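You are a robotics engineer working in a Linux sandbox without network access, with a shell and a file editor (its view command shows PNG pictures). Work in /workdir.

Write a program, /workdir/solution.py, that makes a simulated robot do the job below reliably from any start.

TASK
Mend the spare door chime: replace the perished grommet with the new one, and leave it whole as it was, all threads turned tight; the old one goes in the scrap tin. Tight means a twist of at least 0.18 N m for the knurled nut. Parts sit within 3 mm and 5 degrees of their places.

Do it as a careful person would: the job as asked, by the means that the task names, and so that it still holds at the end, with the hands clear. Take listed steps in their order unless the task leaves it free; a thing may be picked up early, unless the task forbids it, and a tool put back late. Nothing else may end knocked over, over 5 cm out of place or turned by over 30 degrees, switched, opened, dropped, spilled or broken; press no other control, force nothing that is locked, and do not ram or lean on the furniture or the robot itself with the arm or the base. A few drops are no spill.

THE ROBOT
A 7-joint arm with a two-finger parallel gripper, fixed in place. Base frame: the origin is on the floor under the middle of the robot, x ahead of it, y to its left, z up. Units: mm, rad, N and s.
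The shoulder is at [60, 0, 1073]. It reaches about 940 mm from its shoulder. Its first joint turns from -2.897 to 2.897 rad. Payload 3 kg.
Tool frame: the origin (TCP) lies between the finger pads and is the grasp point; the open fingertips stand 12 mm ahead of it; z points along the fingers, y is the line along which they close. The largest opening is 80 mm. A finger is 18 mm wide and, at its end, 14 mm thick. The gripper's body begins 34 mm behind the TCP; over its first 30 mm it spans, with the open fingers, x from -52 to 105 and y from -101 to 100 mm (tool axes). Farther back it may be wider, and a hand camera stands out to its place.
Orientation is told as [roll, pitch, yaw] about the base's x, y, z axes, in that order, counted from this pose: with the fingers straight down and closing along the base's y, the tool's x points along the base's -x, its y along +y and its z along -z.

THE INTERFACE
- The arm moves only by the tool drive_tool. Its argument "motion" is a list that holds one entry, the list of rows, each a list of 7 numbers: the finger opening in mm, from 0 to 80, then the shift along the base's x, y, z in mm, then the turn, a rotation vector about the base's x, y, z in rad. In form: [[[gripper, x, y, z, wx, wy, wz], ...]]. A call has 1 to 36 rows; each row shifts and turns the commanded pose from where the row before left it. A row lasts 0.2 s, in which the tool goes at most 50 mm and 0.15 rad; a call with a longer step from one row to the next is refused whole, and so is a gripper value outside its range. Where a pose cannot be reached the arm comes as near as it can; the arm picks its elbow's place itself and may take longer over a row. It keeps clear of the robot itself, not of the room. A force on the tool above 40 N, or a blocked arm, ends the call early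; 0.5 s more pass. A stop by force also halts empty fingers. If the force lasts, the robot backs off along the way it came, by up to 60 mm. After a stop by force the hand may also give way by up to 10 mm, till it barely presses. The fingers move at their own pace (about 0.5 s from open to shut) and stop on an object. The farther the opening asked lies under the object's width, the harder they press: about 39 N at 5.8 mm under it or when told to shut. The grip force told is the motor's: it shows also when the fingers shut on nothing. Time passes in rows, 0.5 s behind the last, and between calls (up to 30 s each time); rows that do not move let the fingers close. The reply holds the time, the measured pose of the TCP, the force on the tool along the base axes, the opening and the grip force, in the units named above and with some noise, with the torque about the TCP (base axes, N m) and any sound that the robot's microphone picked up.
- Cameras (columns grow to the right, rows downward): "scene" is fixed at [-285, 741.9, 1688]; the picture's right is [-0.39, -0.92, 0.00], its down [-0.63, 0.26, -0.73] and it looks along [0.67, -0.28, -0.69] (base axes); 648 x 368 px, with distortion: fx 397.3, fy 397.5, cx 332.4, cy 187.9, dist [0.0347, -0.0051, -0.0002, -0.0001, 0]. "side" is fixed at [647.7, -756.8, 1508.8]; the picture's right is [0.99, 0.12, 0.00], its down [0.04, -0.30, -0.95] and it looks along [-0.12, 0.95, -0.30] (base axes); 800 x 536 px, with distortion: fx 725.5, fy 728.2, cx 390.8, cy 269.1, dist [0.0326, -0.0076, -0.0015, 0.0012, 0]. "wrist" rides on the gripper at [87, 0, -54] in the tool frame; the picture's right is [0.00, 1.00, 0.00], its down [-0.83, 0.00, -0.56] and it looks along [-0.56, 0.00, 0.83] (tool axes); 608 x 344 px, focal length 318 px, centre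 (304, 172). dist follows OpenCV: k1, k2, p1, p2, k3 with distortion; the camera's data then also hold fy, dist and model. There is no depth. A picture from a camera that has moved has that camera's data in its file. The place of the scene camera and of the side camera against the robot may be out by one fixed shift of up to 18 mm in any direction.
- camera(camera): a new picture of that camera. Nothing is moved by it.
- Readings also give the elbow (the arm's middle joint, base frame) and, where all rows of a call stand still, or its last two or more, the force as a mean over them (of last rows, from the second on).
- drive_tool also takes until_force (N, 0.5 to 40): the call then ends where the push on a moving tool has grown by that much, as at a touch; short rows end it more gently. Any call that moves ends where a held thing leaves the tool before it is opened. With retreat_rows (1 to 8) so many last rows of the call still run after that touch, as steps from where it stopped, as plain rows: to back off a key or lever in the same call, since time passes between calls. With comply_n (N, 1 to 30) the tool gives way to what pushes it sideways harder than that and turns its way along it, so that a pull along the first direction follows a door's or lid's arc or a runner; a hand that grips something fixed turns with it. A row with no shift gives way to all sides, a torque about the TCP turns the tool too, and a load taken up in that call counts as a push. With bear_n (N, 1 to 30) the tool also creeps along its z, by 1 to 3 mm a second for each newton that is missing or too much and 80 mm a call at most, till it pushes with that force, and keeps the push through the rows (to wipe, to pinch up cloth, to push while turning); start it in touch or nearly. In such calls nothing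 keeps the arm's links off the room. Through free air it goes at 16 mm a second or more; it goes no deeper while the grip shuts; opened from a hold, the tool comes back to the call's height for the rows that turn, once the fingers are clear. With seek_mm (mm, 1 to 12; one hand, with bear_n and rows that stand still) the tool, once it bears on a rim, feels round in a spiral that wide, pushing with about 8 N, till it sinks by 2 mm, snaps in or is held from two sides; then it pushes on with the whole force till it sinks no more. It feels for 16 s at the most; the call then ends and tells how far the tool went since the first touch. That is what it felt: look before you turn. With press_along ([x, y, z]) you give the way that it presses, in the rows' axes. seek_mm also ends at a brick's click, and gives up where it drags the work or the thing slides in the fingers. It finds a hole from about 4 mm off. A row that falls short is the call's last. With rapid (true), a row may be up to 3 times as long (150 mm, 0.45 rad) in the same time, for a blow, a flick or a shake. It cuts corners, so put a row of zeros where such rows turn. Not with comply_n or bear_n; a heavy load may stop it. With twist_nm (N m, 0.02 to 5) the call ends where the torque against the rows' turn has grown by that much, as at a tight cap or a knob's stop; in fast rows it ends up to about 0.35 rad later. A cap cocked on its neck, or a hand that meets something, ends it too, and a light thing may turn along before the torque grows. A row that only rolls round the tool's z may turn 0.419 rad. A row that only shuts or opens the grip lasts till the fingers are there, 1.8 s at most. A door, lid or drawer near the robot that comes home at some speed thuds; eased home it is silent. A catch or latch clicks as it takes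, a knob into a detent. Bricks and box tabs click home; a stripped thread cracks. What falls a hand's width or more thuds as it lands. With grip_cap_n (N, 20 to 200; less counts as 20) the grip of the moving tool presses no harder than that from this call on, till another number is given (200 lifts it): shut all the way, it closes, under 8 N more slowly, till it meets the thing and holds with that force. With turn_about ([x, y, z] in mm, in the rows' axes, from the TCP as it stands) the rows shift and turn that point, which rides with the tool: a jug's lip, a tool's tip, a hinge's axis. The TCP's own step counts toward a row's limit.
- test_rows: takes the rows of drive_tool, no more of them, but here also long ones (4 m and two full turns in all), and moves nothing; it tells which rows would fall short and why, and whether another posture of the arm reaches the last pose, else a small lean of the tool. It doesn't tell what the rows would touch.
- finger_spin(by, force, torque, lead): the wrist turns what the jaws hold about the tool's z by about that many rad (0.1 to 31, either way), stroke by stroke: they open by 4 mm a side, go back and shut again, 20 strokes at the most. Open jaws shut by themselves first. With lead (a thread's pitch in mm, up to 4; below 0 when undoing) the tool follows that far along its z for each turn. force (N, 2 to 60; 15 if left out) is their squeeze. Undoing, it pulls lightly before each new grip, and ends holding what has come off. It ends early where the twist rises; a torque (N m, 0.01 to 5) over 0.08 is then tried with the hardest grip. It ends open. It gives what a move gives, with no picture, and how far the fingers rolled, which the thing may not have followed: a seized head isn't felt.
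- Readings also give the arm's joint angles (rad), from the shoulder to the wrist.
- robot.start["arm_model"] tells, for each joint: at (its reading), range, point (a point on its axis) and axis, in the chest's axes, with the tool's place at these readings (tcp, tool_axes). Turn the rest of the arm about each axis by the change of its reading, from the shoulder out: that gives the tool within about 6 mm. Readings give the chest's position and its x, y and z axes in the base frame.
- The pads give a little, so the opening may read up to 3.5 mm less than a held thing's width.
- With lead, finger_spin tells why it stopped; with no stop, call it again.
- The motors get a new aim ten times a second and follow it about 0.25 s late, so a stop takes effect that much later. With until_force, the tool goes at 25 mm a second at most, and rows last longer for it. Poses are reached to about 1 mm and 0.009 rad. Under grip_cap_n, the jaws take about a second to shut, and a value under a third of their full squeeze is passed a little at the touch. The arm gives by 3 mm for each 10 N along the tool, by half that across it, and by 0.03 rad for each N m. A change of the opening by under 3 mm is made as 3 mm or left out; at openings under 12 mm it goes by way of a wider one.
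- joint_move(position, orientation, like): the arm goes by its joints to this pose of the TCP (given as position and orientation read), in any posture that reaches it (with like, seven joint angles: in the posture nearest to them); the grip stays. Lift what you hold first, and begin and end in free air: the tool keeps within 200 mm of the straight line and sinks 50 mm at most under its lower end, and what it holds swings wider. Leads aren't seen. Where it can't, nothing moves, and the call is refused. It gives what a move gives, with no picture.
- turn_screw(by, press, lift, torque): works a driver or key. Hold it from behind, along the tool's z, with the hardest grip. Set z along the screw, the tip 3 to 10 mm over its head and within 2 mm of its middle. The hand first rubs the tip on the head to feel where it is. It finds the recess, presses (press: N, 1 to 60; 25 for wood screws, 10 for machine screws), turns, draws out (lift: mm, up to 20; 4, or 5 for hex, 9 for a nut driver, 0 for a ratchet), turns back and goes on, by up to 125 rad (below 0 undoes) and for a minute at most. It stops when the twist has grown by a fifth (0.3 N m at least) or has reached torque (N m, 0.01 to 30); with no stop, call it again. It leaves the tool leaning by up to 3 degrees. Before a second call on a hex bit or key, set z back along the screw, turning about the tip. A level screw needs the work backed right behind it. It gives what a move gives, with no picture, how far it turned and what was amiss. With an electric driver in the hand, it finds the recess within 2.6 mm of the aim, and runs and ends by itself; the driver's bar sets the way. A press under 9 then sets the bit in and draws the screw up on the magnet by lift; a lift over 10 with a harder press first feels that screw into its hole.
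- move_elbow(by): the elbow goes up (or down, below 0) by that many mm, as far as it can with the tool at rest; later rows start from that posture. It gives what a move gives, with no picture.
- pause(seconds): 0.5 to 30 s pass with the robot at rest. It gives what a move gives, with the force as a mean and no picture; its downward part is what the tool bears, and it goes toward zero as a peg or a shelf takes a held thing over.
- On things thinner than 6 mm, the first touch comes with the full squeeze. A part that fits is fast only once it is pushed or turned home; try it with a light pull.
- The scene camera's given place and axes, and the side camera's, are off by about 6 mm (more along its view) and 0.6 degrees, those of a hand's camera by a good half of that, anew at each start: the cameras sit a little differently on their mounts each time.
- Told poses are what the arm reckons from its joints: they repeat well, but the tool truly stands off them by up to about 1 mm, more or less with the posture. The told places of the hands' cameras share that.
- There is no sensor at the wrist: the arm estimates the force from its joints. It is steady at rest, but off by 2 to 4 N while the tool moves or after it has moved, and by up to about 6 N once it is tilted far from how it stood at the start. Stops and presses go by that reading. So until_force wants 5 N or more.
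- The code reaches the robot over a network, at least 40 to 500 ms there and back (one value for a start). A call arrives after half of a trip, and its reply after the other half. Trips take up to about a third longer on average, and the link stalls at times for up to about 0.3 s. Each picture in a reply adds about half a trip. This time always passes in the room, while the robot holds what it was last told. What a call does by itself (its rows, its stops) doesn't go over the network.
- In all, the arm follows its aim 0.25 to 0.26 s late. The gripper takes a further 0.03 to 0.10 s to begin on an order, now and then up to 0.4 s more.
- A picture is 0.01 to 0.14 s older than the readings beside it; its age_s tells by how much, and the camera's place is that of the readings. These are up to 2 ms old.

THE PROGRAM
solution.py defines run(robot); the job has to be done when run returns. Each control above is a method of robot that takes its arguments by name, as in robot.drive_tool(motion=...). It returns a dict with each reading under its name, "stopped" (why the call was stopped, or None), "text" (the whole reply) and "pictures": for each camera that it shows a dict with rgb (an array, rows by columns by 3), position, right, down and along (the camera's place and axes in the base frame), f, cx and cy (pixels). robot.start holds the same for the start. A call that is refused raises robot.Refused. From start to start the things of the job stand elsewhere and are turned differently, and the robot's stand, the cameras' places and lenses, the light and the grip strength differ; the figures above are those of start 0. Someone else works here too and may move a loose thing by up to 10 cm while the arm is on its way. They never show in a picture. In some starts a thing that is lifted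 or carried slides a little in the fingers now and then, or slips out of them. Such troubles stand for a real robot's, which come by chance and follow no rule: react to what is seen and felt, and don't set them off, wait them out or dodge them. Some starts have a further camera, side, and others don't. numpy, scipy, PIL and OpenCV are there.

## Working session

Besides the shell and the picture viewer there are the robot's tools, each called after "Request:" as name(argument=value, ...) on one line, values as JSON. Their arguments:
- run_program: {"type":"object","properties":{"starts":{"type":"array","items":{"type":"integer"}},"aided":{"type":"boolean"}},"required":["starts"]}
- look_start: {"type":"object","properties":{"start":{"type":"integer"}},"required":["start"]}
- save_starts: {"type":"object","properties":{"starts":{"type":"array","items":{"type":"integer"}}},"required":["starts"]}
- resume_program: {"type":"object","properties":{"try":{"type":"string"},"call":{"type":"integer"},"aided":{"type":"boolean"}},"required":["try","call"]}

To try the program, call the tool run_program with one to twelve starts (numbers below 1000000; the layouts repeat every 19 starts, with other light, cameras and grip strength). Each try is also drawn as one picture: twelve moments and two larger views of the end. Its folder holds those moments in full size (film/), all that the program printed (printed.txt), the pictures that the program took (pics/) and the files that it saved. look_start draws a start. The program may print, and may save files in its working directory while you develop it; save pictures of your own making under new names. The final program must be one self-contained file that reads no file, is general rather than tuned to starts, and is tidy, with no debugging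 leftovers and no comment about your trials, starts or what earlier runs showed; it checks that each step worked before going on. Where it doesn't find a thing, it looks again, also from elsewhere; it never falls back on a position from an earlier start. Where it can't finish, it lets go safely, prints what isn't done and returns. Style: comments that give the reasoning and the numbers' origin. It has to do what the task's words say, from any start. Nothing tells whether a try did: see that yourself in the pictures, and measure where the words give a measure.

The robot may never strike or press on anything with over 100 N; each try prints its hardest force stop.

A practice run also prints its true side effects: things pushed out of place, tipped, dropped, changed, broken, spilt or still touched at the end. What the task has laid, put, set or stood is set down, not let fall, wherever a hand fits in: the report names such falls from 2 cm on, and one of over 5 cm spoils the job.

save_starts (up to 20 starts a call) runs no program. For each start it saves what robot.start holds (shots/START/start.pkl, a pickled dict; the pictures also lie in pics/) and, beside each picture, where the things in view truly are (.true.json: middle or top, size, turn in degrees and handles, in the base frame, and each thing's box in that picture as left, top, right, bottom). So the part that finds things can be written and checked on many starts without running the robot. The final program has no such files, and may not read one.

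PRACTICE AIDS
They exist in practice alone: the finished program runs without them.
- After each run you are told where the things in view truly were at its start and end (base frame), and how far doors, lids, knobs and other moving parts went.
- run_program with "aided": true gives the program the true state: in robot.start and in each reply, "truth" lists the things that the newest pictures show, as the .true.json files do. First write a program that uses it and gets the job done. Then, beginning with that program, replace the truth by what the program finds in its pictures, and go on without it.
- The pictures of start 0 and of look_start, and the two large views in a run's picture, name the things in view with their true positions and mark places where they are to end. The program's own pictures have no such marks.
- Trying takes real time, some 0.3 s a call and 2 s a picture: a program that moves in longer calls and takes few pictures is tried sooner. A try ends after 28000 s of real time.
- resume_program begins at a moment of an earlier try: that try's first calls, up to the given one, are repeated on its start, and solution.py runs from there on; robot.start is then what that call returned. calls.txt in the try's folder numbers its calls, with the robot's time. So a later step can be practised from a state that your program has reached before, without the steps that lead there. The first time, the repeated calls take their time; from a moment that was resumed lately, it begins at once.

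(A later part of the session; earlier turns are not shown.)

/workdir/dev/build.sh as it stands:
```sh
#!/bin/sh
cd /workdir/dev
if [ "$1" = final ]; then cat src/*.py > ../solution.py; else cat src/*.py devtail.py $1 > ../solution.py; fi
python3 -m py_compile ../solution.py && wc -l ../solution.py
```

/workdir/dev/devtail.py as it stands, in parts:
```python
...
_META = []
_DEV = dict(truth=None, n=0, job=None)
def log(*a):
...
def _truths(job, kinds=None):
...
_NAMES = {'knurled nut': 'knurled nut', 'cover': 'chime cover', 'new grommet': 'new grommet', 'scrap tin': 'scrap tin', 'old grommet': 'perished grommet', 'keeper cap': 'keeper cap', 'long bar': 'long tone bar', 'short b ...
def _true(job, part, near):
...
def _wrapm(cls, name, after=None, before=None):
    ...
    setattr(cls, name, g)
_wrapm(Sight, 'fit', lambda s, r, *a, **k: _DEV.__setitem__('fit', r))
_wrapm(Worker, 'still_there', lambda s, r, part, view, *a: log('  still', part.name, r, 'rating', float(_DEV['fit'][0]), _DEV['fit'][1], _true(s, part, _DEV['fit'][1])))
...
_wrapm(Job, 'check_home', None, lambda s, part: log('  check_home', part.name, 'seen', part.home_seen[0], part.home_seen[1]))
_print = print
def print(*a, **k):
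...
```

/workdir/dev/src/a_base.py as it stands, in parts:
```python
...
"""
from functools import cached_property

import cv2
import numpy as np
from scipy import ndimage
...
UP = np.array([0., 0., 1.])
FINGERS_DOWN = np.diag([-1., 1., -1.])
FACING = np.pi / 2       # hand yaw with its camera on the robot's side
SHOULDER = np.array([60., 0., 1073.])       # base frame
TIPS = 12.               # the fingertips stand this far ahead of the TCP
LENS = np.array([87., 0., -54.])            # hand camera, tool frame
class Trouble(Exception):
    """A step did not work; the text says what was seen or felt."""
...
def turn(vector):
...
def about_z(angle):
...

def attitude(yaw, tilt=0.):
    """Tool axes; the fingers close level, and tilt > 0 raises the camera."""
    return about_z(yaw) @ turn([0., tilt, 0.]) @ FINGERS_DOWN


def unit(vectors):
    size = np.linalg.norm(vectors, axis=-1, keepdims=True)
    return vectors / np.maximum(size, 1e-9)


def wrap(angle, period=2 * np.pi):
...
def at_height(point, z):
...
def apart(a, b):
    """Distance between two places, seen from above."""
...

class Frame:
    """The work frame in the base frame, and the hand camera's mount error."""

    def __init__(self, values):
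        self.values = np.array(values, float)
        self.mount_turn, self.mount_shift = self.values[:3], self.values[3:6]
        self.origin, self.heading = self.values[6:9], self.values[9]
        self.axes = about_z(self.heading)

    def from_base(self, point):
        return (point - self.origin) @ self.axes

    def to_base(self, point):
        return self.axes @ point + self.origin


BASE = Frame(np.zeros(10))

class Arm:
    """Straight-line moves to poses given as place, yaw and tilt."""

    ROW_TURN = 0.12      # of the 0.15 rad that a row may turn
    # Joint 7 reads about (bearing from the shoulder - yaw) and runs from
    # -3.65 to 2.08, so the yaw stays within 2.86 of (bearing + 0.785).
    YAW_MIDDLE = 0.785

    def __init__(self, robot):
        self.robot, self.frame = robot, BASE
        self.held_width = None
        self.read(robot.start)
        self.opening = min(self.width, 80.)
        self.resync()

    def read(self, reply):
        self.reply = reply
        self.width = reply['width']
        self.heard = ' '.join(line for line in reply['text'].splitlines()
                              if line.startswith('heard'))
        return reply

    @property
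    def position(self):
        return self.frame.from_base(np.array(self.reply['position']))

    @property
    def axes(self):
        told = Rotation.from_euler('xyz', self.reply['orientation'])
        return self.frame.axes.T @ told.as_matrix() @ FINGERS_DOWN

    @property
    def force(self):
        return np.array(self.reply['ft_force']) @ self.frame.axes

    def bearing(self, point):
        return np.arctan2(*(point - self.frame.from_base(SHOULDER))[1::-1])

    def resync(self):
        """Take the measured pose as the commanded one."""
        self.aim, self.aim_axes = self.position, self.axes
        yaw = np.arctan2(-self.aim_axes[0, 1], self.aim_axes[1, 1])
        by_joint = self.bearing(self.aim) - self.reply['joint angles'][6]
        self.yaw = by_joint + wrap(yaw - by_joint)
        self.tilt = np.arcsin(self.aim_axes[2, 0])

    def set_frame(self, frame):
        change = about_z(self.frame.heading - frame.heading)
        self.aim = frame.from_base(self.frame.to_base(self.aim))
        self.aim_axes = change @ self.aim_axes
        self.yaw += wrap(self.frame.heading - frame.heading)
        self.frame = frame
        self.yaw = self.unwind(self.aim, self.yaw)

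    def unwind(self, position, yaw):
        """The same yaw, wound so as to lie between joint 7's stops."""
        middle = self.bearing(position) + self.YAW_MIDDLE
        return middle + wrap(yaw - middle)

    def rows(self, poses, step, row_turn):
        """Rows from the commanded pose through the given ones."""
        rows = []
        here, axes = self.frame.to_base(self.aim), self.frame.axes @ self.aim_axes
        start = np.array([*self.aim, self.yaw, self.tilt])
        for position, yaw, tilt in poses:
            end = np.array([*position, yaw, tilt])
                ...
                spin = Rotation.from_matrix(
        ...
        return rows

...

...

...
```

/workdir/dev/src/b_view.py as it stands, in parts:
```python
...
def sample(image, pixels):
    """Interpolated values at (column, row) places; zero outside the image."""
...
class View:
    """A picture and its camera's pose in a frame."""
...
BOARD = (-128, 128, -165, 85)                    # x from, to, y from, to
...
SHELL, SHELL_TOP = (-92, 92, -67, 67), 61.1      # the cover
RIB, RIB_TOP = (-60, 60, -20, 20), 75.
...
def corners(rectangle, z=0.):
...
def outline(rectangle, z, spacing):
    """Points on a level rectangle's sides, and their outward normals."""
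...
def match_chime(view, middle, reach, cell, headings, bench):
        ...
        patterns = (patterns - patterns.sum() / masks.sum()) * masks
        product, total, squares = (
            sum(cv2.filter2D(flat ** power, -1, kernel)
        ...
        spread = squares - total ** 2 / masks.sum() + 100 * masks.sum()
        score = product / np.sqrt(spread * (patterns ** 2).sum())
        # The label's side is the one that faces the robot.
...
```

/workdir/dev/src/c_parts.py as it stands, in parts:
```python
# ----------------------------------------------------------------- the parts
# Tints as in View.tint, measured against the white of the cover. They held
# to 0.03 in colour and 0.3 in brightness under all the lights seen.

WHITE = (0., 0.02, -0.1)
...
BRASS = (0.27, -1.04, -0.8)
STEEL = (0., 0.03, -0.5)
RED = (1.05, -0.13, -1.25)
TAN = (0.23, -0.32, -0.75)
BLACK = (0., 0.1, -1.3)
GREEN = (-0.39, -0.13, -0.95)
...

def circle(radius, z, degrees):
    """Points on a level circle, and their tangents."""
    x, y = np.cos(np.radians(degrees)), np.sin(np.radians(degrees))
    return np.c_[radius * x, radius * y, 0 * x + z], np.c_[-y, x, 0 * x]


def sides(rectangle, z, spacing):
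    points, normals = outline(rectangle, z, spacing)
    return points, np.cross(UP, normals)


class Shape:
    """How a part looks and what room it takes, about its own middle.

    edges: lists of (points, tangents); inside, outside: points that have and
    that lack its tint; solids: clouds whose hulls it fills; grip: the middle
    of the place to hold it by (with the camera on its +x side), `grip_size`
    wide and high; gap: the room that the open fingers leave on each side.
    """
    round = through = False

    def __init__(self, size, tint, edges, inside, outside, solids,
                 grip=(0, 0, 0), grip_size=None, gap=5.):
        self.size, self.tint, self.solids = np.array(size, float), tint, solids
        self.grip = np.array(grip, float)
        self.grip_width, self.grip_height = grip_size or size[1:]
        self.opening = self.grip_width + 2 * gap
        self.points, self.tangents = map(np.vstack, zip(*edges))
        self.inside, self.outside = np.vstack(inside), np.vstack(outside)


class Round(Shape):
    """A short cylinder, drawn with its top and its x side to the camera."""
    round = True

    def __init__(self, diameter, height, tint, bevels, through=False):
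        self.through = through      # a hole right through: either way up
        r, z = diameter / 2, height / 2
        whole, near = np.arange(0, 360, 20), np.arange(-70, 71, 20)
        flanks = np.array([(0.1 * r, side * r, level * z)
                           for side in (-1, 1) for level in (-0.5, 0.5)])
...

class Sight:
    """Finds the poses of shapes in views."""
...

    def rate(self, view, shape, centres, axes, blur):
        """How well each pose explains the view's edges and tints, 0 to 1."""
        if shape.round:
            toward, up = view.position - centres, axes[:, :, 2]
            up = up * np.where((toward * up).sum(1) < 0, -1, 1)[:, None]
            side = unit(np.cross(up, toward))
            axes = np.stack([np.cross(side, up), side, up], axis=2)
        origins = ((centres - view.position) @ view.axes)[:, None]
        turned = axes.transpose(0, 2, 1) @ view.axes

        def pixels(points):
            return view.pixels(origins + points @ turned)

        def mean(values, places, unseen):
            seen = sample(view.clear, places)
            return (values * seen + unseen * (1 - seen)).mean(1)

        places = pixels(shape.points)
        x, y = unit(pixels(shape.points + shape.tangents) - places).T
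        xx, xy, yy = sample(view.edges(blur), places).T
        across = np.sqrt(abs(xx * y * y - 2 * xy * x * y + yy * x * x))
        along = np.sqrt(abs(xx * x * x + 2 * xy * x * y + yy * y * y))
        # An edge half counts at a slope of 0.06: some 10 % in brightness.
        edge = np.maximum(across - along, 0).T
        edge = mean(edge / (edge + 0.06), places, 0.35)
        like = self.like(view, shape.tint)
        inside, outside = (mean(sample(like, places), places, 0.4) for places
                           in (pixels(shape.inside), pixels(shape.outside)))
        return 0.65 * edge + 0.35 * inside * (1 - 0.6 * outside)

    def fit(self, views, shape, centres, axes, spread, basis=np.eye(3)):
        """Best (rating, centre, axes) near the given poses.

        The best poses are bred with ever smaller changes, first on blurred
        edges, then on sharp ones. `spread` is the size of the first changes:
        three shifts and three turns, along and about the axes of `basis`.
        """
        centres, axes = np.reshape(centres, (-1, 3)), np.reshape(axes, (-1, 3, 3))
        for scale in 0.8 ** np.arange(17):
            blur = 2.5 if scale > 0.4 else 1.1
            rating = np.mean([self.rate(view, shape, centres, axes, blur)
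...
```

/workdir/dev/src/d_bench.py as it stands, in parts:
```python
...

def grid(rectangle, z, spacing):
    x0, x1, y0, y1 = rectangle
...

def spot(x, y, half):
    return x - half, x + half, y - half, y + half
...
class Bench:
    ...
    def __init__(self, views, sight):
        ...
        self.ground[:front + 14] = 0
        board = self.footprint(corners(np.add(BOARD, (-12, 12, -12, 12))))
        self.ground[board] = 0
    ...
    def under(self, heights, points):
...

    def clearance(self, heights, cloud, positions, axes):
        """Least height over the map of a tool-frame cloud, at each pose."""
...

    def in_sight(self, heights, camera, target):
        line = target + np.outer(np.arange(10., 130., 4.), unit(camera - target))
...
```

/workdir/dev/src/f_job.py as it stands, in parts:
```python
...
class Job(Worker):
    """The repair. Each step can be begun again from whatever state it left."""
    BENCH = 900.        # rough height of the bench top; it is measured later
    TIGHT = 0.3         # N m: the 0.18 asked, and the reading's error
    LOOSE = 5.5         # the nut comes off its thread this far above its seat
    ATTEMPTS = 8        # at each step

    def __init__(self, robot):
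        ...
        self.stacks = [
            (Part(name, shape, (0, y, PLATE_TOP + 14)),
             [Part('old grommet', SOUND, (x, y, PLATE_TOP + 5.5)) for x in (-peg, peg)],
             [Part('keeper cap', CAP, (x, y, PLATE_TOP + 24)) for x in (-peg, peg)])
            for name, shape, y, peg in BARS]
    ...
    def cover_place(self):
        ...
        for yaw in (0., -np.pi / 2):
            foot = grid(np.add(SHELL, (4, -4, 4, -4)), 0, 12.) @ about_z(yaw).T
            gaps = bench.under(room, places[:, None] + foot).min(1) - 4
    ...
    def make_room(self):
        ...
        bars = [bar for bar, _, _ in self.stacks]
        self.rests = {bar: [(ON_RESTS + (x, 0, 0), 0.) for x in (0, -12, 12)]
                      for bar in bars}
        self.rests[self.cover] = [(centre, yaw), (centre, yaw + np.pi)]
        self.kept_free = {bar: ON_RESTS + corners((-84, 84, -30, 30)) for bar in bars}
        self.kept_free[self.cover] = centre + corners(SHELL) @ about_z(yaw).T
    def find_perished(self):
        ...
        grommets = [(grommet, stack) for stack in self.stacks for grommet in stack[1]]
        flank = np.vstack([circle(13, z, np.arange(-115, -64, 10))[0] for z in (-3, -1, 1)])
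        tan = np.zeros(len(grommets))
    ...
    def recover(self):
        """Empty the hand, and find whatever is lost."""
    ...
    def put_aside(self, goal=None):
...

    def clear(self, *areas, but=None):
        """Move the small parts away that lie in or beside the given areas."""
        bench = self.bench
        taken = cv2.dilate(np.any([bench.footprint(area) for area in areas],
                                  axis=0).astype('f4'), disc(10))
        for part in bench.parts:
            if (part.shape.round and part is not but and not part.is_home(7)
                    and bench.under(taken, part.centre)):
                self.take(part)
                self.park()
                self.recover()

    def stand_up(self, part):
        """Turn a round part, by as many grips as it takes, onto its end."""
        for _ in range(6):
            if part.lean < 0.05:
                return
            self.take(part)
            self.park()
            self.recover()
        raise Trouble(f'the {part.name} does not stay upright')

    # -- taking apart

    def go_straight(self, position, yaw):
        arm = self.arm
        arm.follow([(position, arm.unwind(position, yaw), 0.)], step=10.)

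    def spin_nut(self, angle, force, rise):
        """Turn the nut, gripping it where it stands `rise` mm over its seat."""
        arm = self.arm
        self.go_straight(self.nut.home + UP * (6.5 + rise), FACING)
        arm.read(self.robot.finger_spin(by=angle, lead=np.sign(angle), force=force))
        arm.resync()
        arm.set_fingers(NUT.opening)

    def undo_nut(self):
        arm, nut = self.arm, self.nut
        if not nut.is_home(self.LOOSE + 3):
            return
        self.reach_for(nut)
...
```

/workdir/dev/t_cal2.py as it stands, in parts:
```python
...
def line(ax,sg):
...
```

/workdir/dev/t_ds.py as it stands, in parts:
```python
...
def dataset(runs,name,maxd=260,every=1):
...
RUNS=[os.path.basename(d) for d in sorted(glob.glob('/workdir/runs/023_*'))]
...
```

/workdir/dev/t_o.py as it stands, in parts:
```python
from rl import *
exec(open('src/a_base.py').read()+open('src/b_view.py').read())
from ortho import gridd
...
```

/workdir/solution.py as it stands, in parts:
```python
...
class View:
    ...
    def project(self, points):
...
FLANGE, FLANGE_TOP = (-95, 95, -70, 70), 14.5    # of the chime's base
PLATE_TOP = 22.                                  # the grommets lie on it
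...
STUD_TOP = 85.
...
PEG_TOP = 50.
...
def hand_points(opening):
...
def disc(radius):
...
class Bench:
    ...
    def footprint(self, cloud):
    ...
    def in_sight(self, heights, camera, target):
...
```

View /workdir/start0/pics/000_scene.png

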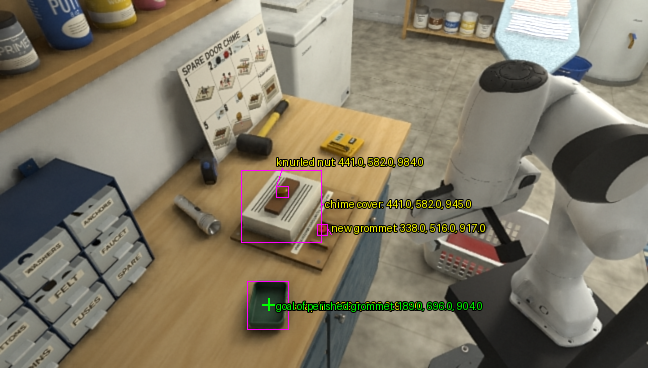

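```bash
cd /workdir/dev && cp -r src src_v1 && cp devtail.py devtail_v1.py && python3 - <<'E'
s=open('src/a_base.py').read()
s=s.replace("from functools import cached_property\n","from functools import cached_property\nfrom itertools import islice, product\nfrom typing import NamedTuple\n")
a=s.index("def attitude("); b=s.index("def unit(")
s=s[:a]+'''def attitude(yaw, tilt=0., roll=0.):
    """Tool axes. Tilt > 0 raises the camera; roll lowers one finger."""
    return Rotation.from_euler('ZXY', (yaw, roll, tilt)).as_matrix() @ FINGERS_DOWN


'''+s[b:]
a=s.index("class Frame:")
s=s[:a]+'''class Pose(NamedTuple):
    """Where the tool is and how it stands."""
    position: np.ndarray
    yaw: float
    tilt: float = 0.
    roll: float = 0.

    @property
    def axes(self):
        return attitude(*self[1:])

    @property
    def values(self):
        return np.array([*self.position, *self[1:]])

    def moved(self, by):
        return self._replace(position=self.position + by)

    def raised(self, height):
        """Moved up along the pads, so that they pass what is between them."""
        return self.moved(-height * attitude(self.yaw, 0., self.roll)[:, 2])

    def steps_to(self, end, count):
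        """Evenly spaced poses, with this one and the last."""
        return [Pose(values[:3], *values[3:])
                for values in np.linspace(self.values, end.values, count + 1)]


'''+s[a:]
a=s.index("class Arm:")
s=s[:a]+'''class Arm:
    """Straight-line moves; `aim` is the pose that was last commanded."""

    ROW_TURN = 0.12      # of the 0.15 rad that a row may turn
    # Joint 7 reads about (bearing from the shoulder - yaw) and runs from
    # -3.65 to 2.08, so the yaw stays within 2.86 of (bearing + 0.785).
    YAW_MIDDLE = 0.785

    def __init__(self, robot):
        self.robot, self.frame = robot, BASE
        self.held_width = None
        self.read(robot.start)
        self.opening = min(self.width, 80.)
        self.resync()

    def read(self, reply):
        self.reply, self.width = reply, reply['width']
        self.heard = ' '.join(line for line in reply['text'].splitlines()
                              if line.startswith('heard'))

    @property
    def position(self):
        return self.frame.from_base(np.array(self.reply['position']))

    @property
    def axes(self):
        told = Rotation.from_euler('xyz', self.reply['orientation'])
        return self.frame.axes.T @ told.as_matrix() @ FINGERS_DOWN

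    @property
    def force(self):
        return np.array(self.reply['ft_force']) @ self.frame.axes

    def bearing(self, point):
        return np.arctan2(*(point - self.frame.from_base(SHOULDER))[1::-1])

    def resync(self):
        """Take the measured pose as the commanded one."""
        yaw, roll, tilt = Rotation.from_matrix(
            self.axes @ FINGERS_DOWN).as_euler('ZXY')
        by_joint = self.bearing(self.position) - self.reply['joint angles'][6]
        self.aim = Pose(self.position, by_joint + wrap(yaw - by_joint), tilt, roll)

    def set_frame(self, frame):
        old, self.frame = self.frame, frame
        self.aim = self.unwound(self.aim._replace(
            position=frame.from_base(old.to_base(self.aim.position)),
            yaw=self.aim.yaw + old.heading - frame.heading))

    def unwound(self, pose):
        """The same pose, its yaw wound so as to lie between joint 7's stops."""
        middle = self.bearing(pose.position) + self.YAW_MIDDLE
        return pose._replace(yaw=middle + wrap(pose.yaw - middle))

    def rows(self, poses, step, row_turn=ROW_TURN):
        """Rows from the commanded pose through the given ones."""
        rows, frame = [], self.frame
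        here, axes = frame.to_base(self.aim.position), frame.axes @ self.aim.axes
        for start, end in zip([self.aim, *poses], poses):
            change = end.values - start.values
            count = max(1, np.linalg.norm(change[:3]) / step,
                        np.linalg.norm(change[3:]) / row_turn)
            for pose in start.steps_to(end, int(np.ceil(count)))[1:]:
                # Each row makes up for the rounding of the one before it.
                shift = (frame.to_base(pose.position) - here).round(1)
                spin = Rotation.from_matrix(
                    frame.axes @ pose.axes @ axes.T).as_rotvec().round(3)
                rows.append([float(x) for x in (self.opening, *shift, *spin)])
                here, axes = here + shift, turn(spin) @ axes
        return rows

    def can_reach(self, poses):
        rows = self.rows(poses, 250., 0.5)[:36]
        return 'would fall short' not in self.robot.test_rows(motion=[rows])

    def drive(self, rows, **options):
        """Run rows; False if they were stopped."""
        for first in range(0, len(rows), 36):
            self.read(self.robot.drive_tool(motion=[rows[first:first + 36]],
                                            **options))
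            if self.held_width and self.width < self.held_width - 8:
                self.held_width = None
                self.resync()
                raise Slipped
            if self.reply['stopped']:
                return False
        return True

    def follow(self, poses, step=45., give=6.):
        """Go through poses; `give` is how far short the tool may end."""
        if self.drive(self.rows(poses, step)):
            self.aim = poses[-1]
            if np.linalg.norm(self.position - self.aim.position) < give:
                return
        self.resync()
        raise Trouble(self.reply['stopped'] or 'the arm fell short of a pose')

    def shift(self, by, **options):
        self.follow([self.aim.moved(by)], **options)

    def feel_to(self, z, force=6., step=2., aside=(0., 0.)):
        """Sink or rise to height z; True if something resisted on the way."""
        start = self.aim.position
        way = np.array([*aside, z - start[2]])
        rows = self.rows([self.aim.moved(way)], step)
        stopped = not self.drive(rows, until_force=force)
        if stopped:
            way = way * ((self.position - start) @ way) / max(way @ way, 1e-9)
        self.aim = self.aim.moved(way)
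        return stopped

    def rest(self, rows=2, **options):
        self.drive([[float(self.opening)] + [0.] * 6] * rows, **options)

    def set_fingers(self, opening, gently=False):
        self.opening, self.held_width = opening, None
        self.rest(4 if gently else 2, grip_cap_n=20 if gently else 200)

    def look(self):
        # A picture may be 0.14 s old, and the arm creeps just after a move.
        self.rest(1)
        picture = self.robot.camera(camera='wrist')['pictures']['wrist']
        return View(picture, self.frame, self.width)
'''
open('src/a_base.py','w').write(s)

s=open('src/b_view.py').read()
s=s.replace("product, total, squares = (","overlap, total, squares = (").replace("score = product /","score = overlap /")
open('src/b_view.py','w').write(s)

s=open('src/c_parts.py').read()
s=s.replace('''# Tints as in View.tint, measured against the white of the cover. They held
# to 0.03 in colour and 0.3 in brightness under all the lights seen.''','''# Tints as in View.tint, measured against the white of the cover. That takes
# out the light and the camera, to about 0.03 in colour and 0.3 in brightness.''')
a=s.index("def circle("); b=s.index("class Sight:")
s=s[:a]+'''def circle(radius, z, degrees):
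    x, y = np.cos(np.radians(degrees)), np.sin(np.radians(degrees))
    return np.c_[radius * x, radius * y, 0 * x + z]


def grid(rectangle, z, spacing):
    x0, x1, y0, y1 = rectangle
    xs, ys = (np.linspace(a, b, int((b - a) / spacing) + 2)
              for a, b in ((x0, x1), (y0, y1)))
    return np.array([(x, y, z) for x in xs for y in ys])


def block(rectangle, bottom, top):
    return np.vstack([corners(rectangle, bottom), corners(rectangle, top)])


def grown(rectangle, by):
    return np.add(rectangle, (-by, by, -by, by))


# An edge is a table with a row for each point on it: the point, the edge's
# direction there, and the depth of the wall that drops from it. Where that
# wall faces the camera, it is its foot that stands out in the picture.

def edge(points, directions, depth=0.):
    return np.c_[points, np.broadcast_to(directions, np.shape(points)),
                 np.full(len(points), depth)]


def round_edge(radius, z, degrees, x=0.):
    return edge(circle(radius, z, degrees) + (x, 0, 0), circle(1, 0, degrees + 90))


def straight_edges(rectangle, z, spacing, depth=0., corner=0.):
    """A rectangle's sides, but for `corner` mm at each rounded corner."""
    points, normals = outline(rectangle, z, spacing)
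    straight = abs(points[:, :2]).sum(1) < rectangle[1] + rectangle[3] - corner
    return edge(points, np.cross(UP, normals), depth)[straight]


class Shape:
    """How a part looks and what room it takes, about its own middle.

    inside, outside: points that have and that lack its tint; solids: clouds
    whose hulls it fills; grips: places to hold it by (with the camera on its
    +x side, the best first), each `grip_size` wide and high; gap: the room
    that the open fingers leave on each side.
    """
    round = through = False

    def __init__(self, size, tint, edges, inside, outside, solids,
                 grips=((0, 0, 0),), grip_size=None, gap=5.):
        self.size, self.tint, self.solids = np.array(size, float), tint, solids
        self.grips, self.gap = np.array(grips, float), gap
        self.grip_width, self.grip_height = grip_size or size[1:]
        self.opening = self.grip_width + 2 * gap
        self.points, self.directions, self.depths = np.split(
            np.vstack(edges), (3, 6), axis=1)
        self.inside, self.outside = np.vstack(inside), np.vstack(outside)
        x, y, z = self.size / 2
        # Points all over its underside and its top.
        self.body = np.vstack([grid((-x, x, -y, y), level, 4.) for level in (-z, z)])


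class Round(Shape):
    """A short cylinder, drawn with its top and its x side to the camera."""
    round = True

    def __init__(self, diameter, height, tint, bevel=0., through=False):
        self.through = through      # a hole right through: either way up
        r, z = diameter / 2, height / 2
        whole, near = np.arange(0, 360, 20), np.arange(-70, 71, 20)
        flanks = [(0.1 * r, side * r, level * z)
                  for side in (-1, 1) for level in (-0.5, 0.5)]
        edges = [round_edge(r - bevel, z - bevel, whole),
                 round_edge(r - bevel, bevel - z, near), edge(flanks, UP)]
        if through:
            edges.append(round_edge(2.75, z, whole[::3]))
        super().__init__(
            (diameter, diameter, height), tint, edges,
            [circle(0.7 * r, z, whole[::2]), circle(r, 0, near[1:-1])],
            [circle(r + 3, z, near + 180), circle(r + 3, -z, near)],
            [np.vstack([circle(r, level, whole) for level in (-z, z)])])
        self.body = np.vstack([self.solids[0] * (k, k, 1) for k in (0.5, 1)])


def bar_shape(length, peg, tint):
    face = -length / 2, length / 2, -10, 10
    edges = [straight_edges(face, 3, 6, depth=6)] + [
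        round_edge(3.2, 3, np.arange(0, 360, 30), x) for x in (-peg, peg)]
    # Held in its middle, the hand's body would come down on the stud; and
    # opened wider, a finger would come down on a coil.
    grips = [(x, 0, 0) for x in (-26, -38, -14, 0, 14, 26, 38, -50, 50)]
    return Shape((length, 20, 6), tint, edges, [outline(grown(face, -4), 3, 12)[0]],
                 [outline(grown(face, 7), 0, 12)[0]], [block(face, -3, 3)],
                 grips, gap=3.2)


def cover_shape():
    shell, rib = SHELL_TOP - 45, RIB_TOP - 45       # its middle sits 45 high
    ends = [(x, (stripe[2] + stripe[3]) / 2, shell)
            for stripe in STRIPES for x in stripe[:2]]
    edges = [edge(points, np.cross(UP, normals)) for stripe in STRIPES
             for points, normals in [outline(stripe, shell, 34)]] + [
        edge(ends, (0, 1, 0)), straight_edges(RIB, rib, 8, rib - shell),
        straight_edges(SHELL, shell - 1, 16, shell + 29, corner=10)]
    return Shape((184, 134, 60), WHITE, edges,
                 [outline(grown(SHELL, -11), shell, 20)[0]],
                 [outline(grown(RIB, -5), rib, 12)[0]],
                 [block(SHELL, -30, shell), block(RIB, shell, rib)],
                 [(x, 0, rib - 6) for x in (0, -15, 15)], grip_size=(40, 12))


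def tin_shape():
    rim = -50, 50, -37.5, 37.5
    edges = [straight_edges(rim, 14, 7, depth=28, corner=9),
             straight_edges(grown(rim, -2.5), 14, 10, corner=8)]
    walls = [(-50, 50, -37.5, -34), (-50, 50, 34, 37.5),
             (-50, -46, -37.5, 37.5), (46, 50, -37.5, 37.5)]
    return Shape((100, 75, 28), GREEN, edges, [outline(grown(rim, -6), 14, 12)[0]],
                 [outline(grown(rim, 12), 7, 12)[0]],
                 [block(wall, -14, 14) for wall in walls] + [block(rim, -14, -10)])


# The nut and the caps also have a low dome on top, which is left out.
NUT, CAP = Round(25.6, 15, BRASS), Round(16.5, 12.5, WHITE)
NEW, PERISHED, SOUND = (Round(26, 10, tint, bevel=0.5, through=True)
                        for tint in (RED, TAN, BLACK))
COVER, TIN = cover_shape(), tin_shape()
# name, shape, y of its middle, x of its pegs
BARS = (('long bar', bar_shape(160, 46, BRASS), -42., 46.),
        ('short bar', bar_shape(132, 38, STEEL), 42., 38.))


class Part:
    """A loose thing and where it was last seen; no centre while it is lost."""

    def __init__(self, name, shape, home=None):
        self.name, self.shape = name, shape
        self.home = None if home is None else np.array(home, float)
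        self.centre, self.axes = self.home, np.eye(3)
        self.last_known = None
        self.ghosts = []        # places where it was seen but not felt

    @property
    def lean(self):
        return np.arccos(np.clip(self.axes[2, 2], -1, 1))

    @property
    def yaw(self):
        return np.arctan2(self.axes[1, 0], self.axes[0, 0])

    @property
    def body(self):
        return self.centre + self.shape.body @ self.axes.T

    def is_home(self, high=2.5):
        """On its peg or stud, and not more than `high` mm above its seat."""
        return (self.centre is not None and self.home is not None
                and apart(self.centre, self.home) < 3 and np.sin(self.lean) < 0.2
                and -3 < self.centre[2] - self.home[2] < high
                and (self.shape.round or max(abs(self.yaw), self.lean) < 0.06))

    def lose(self):
        if self.centre is not None:
            self.last_known, self.centre = self.centre, None


'''+s[b:]
a=s.index("    def rate(")
s=s[:a]+'''    def rate(self, view, shape, centres, axes, blur):
        """How well each pose explains the view's edges and tints, 0 to 1."""
        toward = view.position - centres
        if shape.round:
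            up = axes[:, :, 2]
            up = up * np.where((toward * up).sum(1) < 0, -1, 1)[:, None]
            side = unit(np.cross(up, toward))
            axes = np.stack([np.cross(side, up), side, up], axis=2)
        origins = -(toward @ view.axes)[:, None]
        turned = axes.transpose(0, 2, 1) @ view.axes

        def pixels(points):
            return view.pixels(origins + points @ turned)

        def mean(values, places, unseen):
            seen = sample(view.clear, places)
            return (values * seen + unseen * (1 - seen)).mean(1)

        eye, outward = toward[:, None] @ axes, np.cross(shape.directions, UP)
        facing = ((eye - shape.points) * outward).sum(-1) * eye[..., 2] > 0
        points = shape.points - facing[..., None] * shape.depths * UP
        places = pixels(points)
        x, y = unit(pixels(points + shape.directions) - places).T
        xx, xy, yy = sample(view.edges(blur), places).T
        across = np.sqrt(abs(xx * y * y - 2 * xy * x * y + yy * x * x))
        along = np.sqrt(abs(xx * x * x + 2 * xy * x * y + yy * y * y))
        # An edge half counts at a slope of 0.06: some 10 % in brightness.
        slope = np.maximum(across - along, 0).T
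        edges = mean(slope / (slope + 0.06), places, 0.35)
        like = self.like(view, shape.tint)
        inside, outside = (mean(sample(like, places), places, 0.4) for places
                           in (pixels(shape.inside), pixels(shape.outside)))
        return 0.65 * edges + 0.35 * inside * (1 - 0.6 * outside)

    def fit(self, views, shape, centres, axes, spread, basis=np.eye(3),
            blurs=(2.5, 1.1)):
        """Best (rating, centre, axes) near the given poses.

        The best poses are bred with ever smaller changes, first on blurred
        edges, then on sharp ones. `spread` is the size of the first changes:
        three shifts and three turns, along and about the axes of `basis`.
        """
        centres, axes = np.reshape(centres, (-1, 3)), np.reshape(axes, (-1, 3, 3))
        for scale in 0.8 ** np.arange(17):
            blur = blurs[0] if scale > 0.4 else blurs[1]
            rating = np.mean([self.rate(view, shape, centres, axes, blur)
                              for view in views], axis=0)
            best = np.argsort(-rating)[:20]
            result = rating[best[0]], centres[best[0]], axes[best[0]]
            parents = np.resize(best, 320)
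            change = self.random.normal(size=(320, 6)) * spread * scale
            change[:20] = 0
            centres = centres[parents] + change[:, :3] @ basis.T
            axes = turn(change[:, 3:] @ basis.T) @ axes[parents]
        return result
'''
open('src/c_parts.py','w').write(s)

s=open('src/d_bench.py').read()
a=s.index("def grid("); b=s.index("def spot(")
s=s[:a]+s[b:]
s=s.replace("corners(np.add(BOARD, (-12, 12, -12, 12)))","corners(grown(BOARD, 12))")
a=s.index("    def clearance("); b=s.index("    def in_sight")
s=s[:a]+'''    def clearance(self, heights, cloud, poses):
        """Least height over the map of a tool-frame cloud, at each pose."""
        clouds = (pose.position + cloud @ pose.axes.T for pose in poses)
        return np.array([(points[:, 2] - self.under(heights, points)).min()
                         for points in clouds])

'''+s[b:]
open('src/d_bench.py','w').write(s)
E
cat > t_bias.py <<'E'
from t_ds import *
import sys
for name,shape,maxd,dz in (('keeper cap',CAP,130,-.6),('new grommet',NEW,130,0),('perished grommet',PERISHED,130,0),('knurled nut',NUT,130,-1.1),('long tone bar',BARS[0][1],150,0),('chime cover',COVER,160,0),('scrap tin',TIN,260,0)):
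    D=[d for d in dataset(RUNS[:8],name,maxd) if d['tilt']==0]
    D=D[::max(1,len(D)//40)]
    R=[]
    for d in D:
        c=d['c']+UP*dz; v=d['view']
        r,e,A=d['sight'].fit([v],shape,c,about_z(d['yaw']),(2,2,0,0,0,0 if shape.round else .02))
        f=unit((c-v.position)*(1,1,0)); s=np.cross(UP,f)
        R.append((d['d'],(e-c)@f,(e-c)@s,r,c[2],abs(c[0])<60 and abs(c[1])<60))
    R=np.array(R); m=np.median(R[:,0])
    for lab,k in (('near',R[:,0]<=m),('far',R[:,0]>m)):
      for h in (0,1):
        a=R[k&(R[:,5]==h)]
        if len(a): print(name,lab,'home' if h else 'out',len(a),'d',a[:,0].mean().round(),'fwd,side',a[:,1:3].mean(0),'sd',a[:,1:3].std(0),'rating',a[:,3].mean().round(2),a[:,3].min().round(2),'z',a[:,4].mean().round(1))
E
time python3 t_bias.py
```

```text
keeper cap near out 16 d 107.0 fwd,side [-0.35  0.03] sd [0.71 0.43] rating 0.67 0.6 z 7.2
keeper cap near home 19 d 109.0 fwd,side [0.22 0.08] sd [0.43 0.38] rating 0.65 0.57 z 45.5
keeper cap far out 19 d 126.0 fwd,side [-0.36 -0.21] sd [0.36 0.44] rating 0.73 0.67 z 6.4
keeper cap far home 15 d 126.0 fwd,side [-0.12 -0.35] sd [0.29 0.31] rating 0.73 0.71 z 45.4
new grommet near out 19 d 101.0 fwd,side [-0.09  0.22] sd [0.53 0.42] rating 0.71 0.63 z 6.3
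new grommet far out 12 d 124.0 fwd,side [-0.09 -0.01] sd [0.46 0.48] rating 0.78 0.64 z 7.9
new grommet far home 6 d 125.0 fwd,side [-1.33  0.29] sd [0.6  0.44] rating 0.72 0.64 z 28.0
perished grommet near out 5 d 106.0 fwd,side [-0.82  0.01] sd [0.41 0.57] rating 0.48 0.45 z 95.1
perished grommet near home 12 d 109.0 fwd,side [-1.49  0.31] sd [0.36 0.58] rating 0.45 0.27 z 28.0
perished grommet far out 3 d 126.0 fwd,side [0.24 0.01] sd [0.33 0.57] rating 0.67 0.66 z 9.0
perished grommet far home 14 d 125.0 fwd,side [3.35 0.42] sd [5.41 0.85] rating 0.4 0.21 z 28.0
knurled nut near out 9 d 107.0 fwd,side [-0.66  0.16] sd [0.65 0.6 ] rating 0.55 0.49 z 8.0
knurled nut near home 9 d 107.0 fwd,side [-0.45  0.2 ] sd [0.76 0.66] rating 0.59 0.56 z 82.7
knurled nut far out 9 d 125.0 fwd,side [-0.6   0.17] sd [0.26 0.46] rating 0.68 0.64 z 7.9
knurled nut far home 9 d 125.0 fwd,side [-0.7 -0.2] sd [0.4  0.55] rating 0.65 0.63 z 82.8
long tone bar near out 12 d 103.0 fwd,side [ 0.04 -0.16] sd [0.42 0.32] rating 0.55 0.49 z 27.1
long tone bar near home 12 d 113.0 fwd,side [-0.2  -0.02] sd [0.73 0.93] rating 0.52 0.4 z 36.0
long tone bar far out 2 d 123.0 fwd,side [-0.29 -0.12] sd [0.62 0.14] rating 0.58 0.57 z 26.6
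long tone bar far home 21 d 140.0 fwd,side [-0.41  0.03] sd [0.63 1.11] rating 0.58 0.41 z 36.0
chime cover near out 11 d 129.0 fwd,side [-0.05 -0.01] sd [0.35 0.63] rating 0.61 0.54 z 30.0
chime cover near home 21 d 129.0 fwd,side [ 0.24 -0.04] sd [0.53 0.6 ] rating 0.61 0.51 z 45.0
chime cover far out 11 d 149.0 fwd,side [ 0.35 -0.23] sd [0.62 0.41] rating 0.72 0.7 z 30.0
chime cover far home 21 d 152.0 fwd,side [ 0.15 -0.1 ] sd [0.47 0.44] rating 0.75 0.69 z 45.0
scrap tin near out 38 d 174.0 fwd,side [0.4  0.25] sd [0.67 1.17] rating 0.62 0.49 z 14.0
scrap tin far out 38 d 226.0 fwd,side [-0.05 -0.07] sd [1.28 0.79] rating 0.65 0.56 z 14.0
real	1m14.993s
user	1m10.135s
sys	0m2.337s
```

```bash
cd /workdir/dev && cat > src/e_hand.py <<'E'


# -------------------------------------------------------- moving and looking

class Hold:
    """How a part sits in the fingers, which centre it and square it up."""

    def __init__(self, centre, axes, position, tool):
        self.offset = (centre - position) @ tool * (1, 0, 1)    # tool frame
        along, _, up = axes.T @ tool
        # The tilt of the hand at which the part is upright.
        self.tilt = np.arctan2(up[0], -up[2])
        # The hand's yaw less the part's.
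        self.yaw = np.pi * (along @ attitude(0., self.tilt)[0] < 0)
        self.axes = attitude(self.yaw, self.tilt).T

    def pose(self, centre, yaw, tilt):
        """The tool pose that brings the part's middle to `centre`."""
        return Pose(centre - attitude(yaw, tilt) @ self.offset, yaw, tilt)

    def level_pose(self, centre, yaw):
        """The same for a part that is to lie level at a yaw of its own."""
        return self.pose(centre, yaw + self.yaw, self.tilt)


class Scout:
    """Moves the hand clear of everything, and finds parts with its camera."""

    HOVER = 35.             # a part is approached from this far above its grip
    SEEN = 0.48             # rating from which a part counts as seen
    GAZE = unit(np.array([-0.45, 0., 0.89]))    # passes above the fingers
    # Where to look to see the whole working area: (x, y, z), yaw, tilt, range.
    ROUND = (((-230, -90, 0), 90, 0.2, 360), ((-170, -60, 20), 20, 0., 300),
             ((0, -90, 20), 90, 0.3, 330), ((230, -90, 0), 90, 0.2, 360),
             ((160, -60, 20), 170, 0.2, 320), ((0, 40, 20), 170, 0.5, 320))

    def __init__(self, robot):
        self.robot, self.arm = robot, Arm(robot)
        self.bench = self.sight = self.held = self.hold = None

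    def load(self):
        """The hand and what it holds, as points in the tool frame."""
        clouds = [hand_points(self.arm.width)]
        if self.held:
            clouds.append(self.hold.offset + self.held.shape.body @ self.hold.axes.T)
        return np.vstack(clouds)

    def route(self, pose):
        """Up, across and down; low, so that nothing could fall far."""
        start, end = self.arm.aim, self.arm.unwound(pose)
        legs = int(max(apart(start.position, end.position) / 40,
                       abs(end.yaw - start.yaw) / 0.4)) + 1
        way = start.steps_to(end, 10 * legs)
        if self.bench:
            z = np.array([pose.position[2] for pose in way])
            needed = z + 10 - self.bench.clearance(
                self.bench.heights(self.held, 6), self.load(), way)
            # Both ends of a leg lie as high as its highest obstacle asks.
            lifts = np.maximum(ndimage.maximum_filter1d(needed, 21) - z, 0)
            way = [pose.moved(UP * lift) for pose, lift in zip(way, lifts)]
        return [*way[::10], end]

    def travel(self, route):
        """Follow a route; its corners are stops, so that none is cut."""
        for poses in (route[:1], route[1:-1], route[-1:]):
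            change = abs(poses[-1].values - self.arm.aim.values)
            if change[:3].max() > 0.2 or change[3:].max() > 0.002:
                self.arm.follow(poses, step=20. if self.held else 45.)

    def go(self, pose):
        self.travel(self.route(pose))

    def within_reach(self, pose):
        """A quick test; the arm's own one has the last word."""
        # The wrist lies 207 mm up the tool and 88 mm out from the last joint,
        # and the two arm links span 715 mm.
        arm = self.arm
        out, up = pose.position - arm.frame.from_base(SHOULDER), -pose.axes[:, 2]
        wrist = out + 207 * up - 88 * unit(out - up * (out @ up))
        middle = arm.bearing(pose.position) + arm.YAW_MIDDLE
        return np.linalg.norm(wrist) < 715 and abs(wrap(pose.yaw - middle)) < 2.72

    def can_visit(self, *poses):
        """Whether the arm can come down to each of these poses in turn."""
        return self.arm.can_reach([self.arm.unwound(pose.raised(height))
                                   for pose in poses for height in (self.HOVER, 0)])

    def look_at(self, target, yaw, tilt, distance):
        """A view of the target, from as near the wished side as is in reach."""
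        for swing, lower in ((0, 0), (0, 0.3), (0.3, 0.3), (0.6, 0.5)):
            angles = (yaw + swing * wrap(self.arm.bearing(target) - yaw),
                      max(tilt - lower, -0.3))
            pose = Pose(target - attitude(*angles) @ (LENS + self.GAZE * distance),
                        *angles)
            if self.bench and self.bench.clearance(
                    self.bench.heights(self.held, 4), self.load(), [pose]) < 8:
                continue
            route = self.route(pose)
            if self.arm.can_reach(route):
                self.travel(route)
                return [self.arm.look()]
        return []

    def look_round(self, stations):
        for target, yaw, tilt, distance in stations:
            yield from self.look_at(np.array(target, float), np.radians(yaw),
                                    tilt, distance)

    def look_closely(self, part, centre):
        """Views of a part's place from three sides."""
        heights = self.bench.heights(part)
        distance = 150 + part.shape.size[0] * 0.7
        views = []
        for yaws in ((90, 60, 120), (170, 200, 140), (10, -15, 40)):
            for tilt, yaw in product((0., 0.35), np.radians(yaws)):
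                lens = centre - attitude(yaw, tilt) @ self.GAZE * distance
                if self.bench.in_sight(heights, lens, centre):
                    views += self.look_at(centre, yaw, tilt, distance)
                    break
        if len(views) < 2:
            views += self.look_at(centre, FACING, 0.5, distance)
        return views

    def spot_in(self, view, part):
        """The likeliest (rating, centre, axes) of a lost part, best first."""
        bench, shape = self.bench, part.shape
        stride = 2 if shape.round else 3
        floor = bench.heights(part, 4)[::stride, ::stride]
        usable = bench.known[::stride, ::stride] & (floor < SHELL_TOP)
        feet = np.dstack([bench.places[::stride, ::stride], floor])[usable]
        if shape.round:     # on end, or on its side in four directions
            stances = [(np.eye(3), shape.size[2] / 2)] + [
                (about_z(yaw) @ turn([0, np.pi / 2, 0]), shape.size[0] / 2)
                for yaw in np.arange(4) * np.pi / 4]
        else:
            stances = [(about_z(yaw), shape.size[2] / 2)
                       for yaw in np.arange(24) * np.pi / 24]
        seeds = []
        like = view.clear * self.sight.like(view, shape.tint)
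        for axes, rise in stances:
            centres = feet + UP * rise
            probes = shape.inside[::len(shape.inside) // 4] @ axes.T
            centres = centres[sample(like, view.project(
                centres[:, None] + probes)).mean(1) > 0.25]
            if len(centres):
                rating = self.sight.rate(view, shape, centres, np.tile(
                    axes, (len(centres), 1, 1)), 2.5)
                seeds += [(rating[i], centres[i], axes)
                          for i in np.argsort(-rating)[:40]]
        spread = ((2, 2, 0.5, 0.15, 0.15, 0) if shape.round
                  else (3, 3, 0.5, 0, 0, 0.05))
        found = []
        for _, centre, axes in sorted(seeds, key=lambda seed: -seed[0]):
            if len(found) < 5 and not self.taken(part, centre) and all(
                    apart(centre, fit[1]) > shape.size[1] for fit in found):
                found.append(self.sight.fit([view], shape, centre, axes, spread))
        return sorted(found, key=lambda fit: -fit[0])

    def taken(self, part, centre):
        """Whether a twin of the part is at that place: the caps look alike."""
        return any(other.shape is part.shape and other is not part
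                   and other.centre is not None and apart(other.centre, centre) < 12
                   for other in self.bench.parts)

    def examine(self, part, centre, axes):
        """Measure the pose of a part near a place; False if it is not there."""
        shape, views = part.shape, self.look_closely(part, centre)
        if not views:
            return False
        rating, centre, axes = self.sight.locate(views, shape, centre, axes)
        heights = self.bench.heights(part)
        # A rim of 3 mm is left out, which may overlap the next step in the map.
        body = centre + (shape.body * (1 - (6, 6, 0) / shape.size)) @ axes.T
        floor = self.bench.under(heights, body)
        gaps = body[:, 2] - floor
        astray = shape.round and (gaps.min() > 9 or np.percentile(gaps, 30) < -4)
        if rating < self.SEEN or astray or self.taken(part, centre):
            return False
        if shape.round and not shape.through:
            if self.sight.shows_hole(views, shape, centre, axes):
                axes = axes * (1, -1, -1)
        elif not shape.round and axes[:, 0] @ part.axes[:, 0] < 0:
            axes = axes * (-1, -1, 1)
        part.centre, part.axes = centre, axes
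        # That it lies flat is known better than it can be seen.
        flat = floor.max() + shape.size[2] / 2
        if part.is_home(7):
            part.axes = about_z(part.yaw)
        elif part.lean < 0.2 and np.ptp(floor) < 3 and abs(centre[2] - flat) < 2.5:
            part.centre, part.axes = at_height(centre, flat), about_z(part.yaw)
        return True

    def search(self, part, views=()):
        """Find a lost part: near where it was, then all over the bench."""
        stations, tried = list(self.ROUND) * 2, list(part.ghosts)
        if part.last_known is not None:
            near = part.last_known
            if self.examine(part, near, part.axes) and all(
                    apart(part.centre, place) > 8 for place in tried):
                return
            part.centre = None
            stations[:0] = [(near, yaw, 0.3, 260) for yaw in (90, 170, 10)]
        for view in chain(views, self.look_round(stations)):
            for rating, centre, axes in self.spot_in(view, part)[:2]:
                if rating > self.SEEN and all(
                        apart(centre, place) > 8 for place in tried):
                    tried.append(centre)
                    if self.examine(part, centre, axes):
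                        return
        part.ghosts = []
        raise Trouble(f'the {part.name} is nowhere to be seen')

    def still_there(self, part, view, least=SEEN):
        """Look for a part at about its place, and correct that by the view."""
        spread = 2, 2, 0, 0, 0, 0 if part.shape.round else 0.02
        rating, centre, axes = self.sight.fit([view], part.shape, part.centre,
                                              part.axes, spread)
        if rating > least:
            part.centre, part.axes = centre, axes
        return rating > least

    def expect(self, part, view):
        """The same, where the part has to count as lost if it is not seen."""
        if not self.still_there(part, view):
            part.lose()
            raise Trouble(f'the {part.name} is not where it should be')


# ---------------------------------------------------- taking and laying down

class Worker(Scout):
    """Takes parts as they lie, and sets them down by touch."""

    # Beyond these tilts the camera or the body is lower than the fingertips.
    TILTS = np.arange(-0.4, 0.91, 0.1)

    def __init__(self, robot):
        super().__init__(robot)
        self.kept_free = {}

    def grips(self, part):
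        """Lines on which the fingers could close: (cost, middle, yaw, roll)."""
        shape, (_, across, up) = part.shape, part.axes.T
        if not shape.round:
            yaw, roll = np.arctan2(-across[0], across[1]), np.arcsin(across[2])
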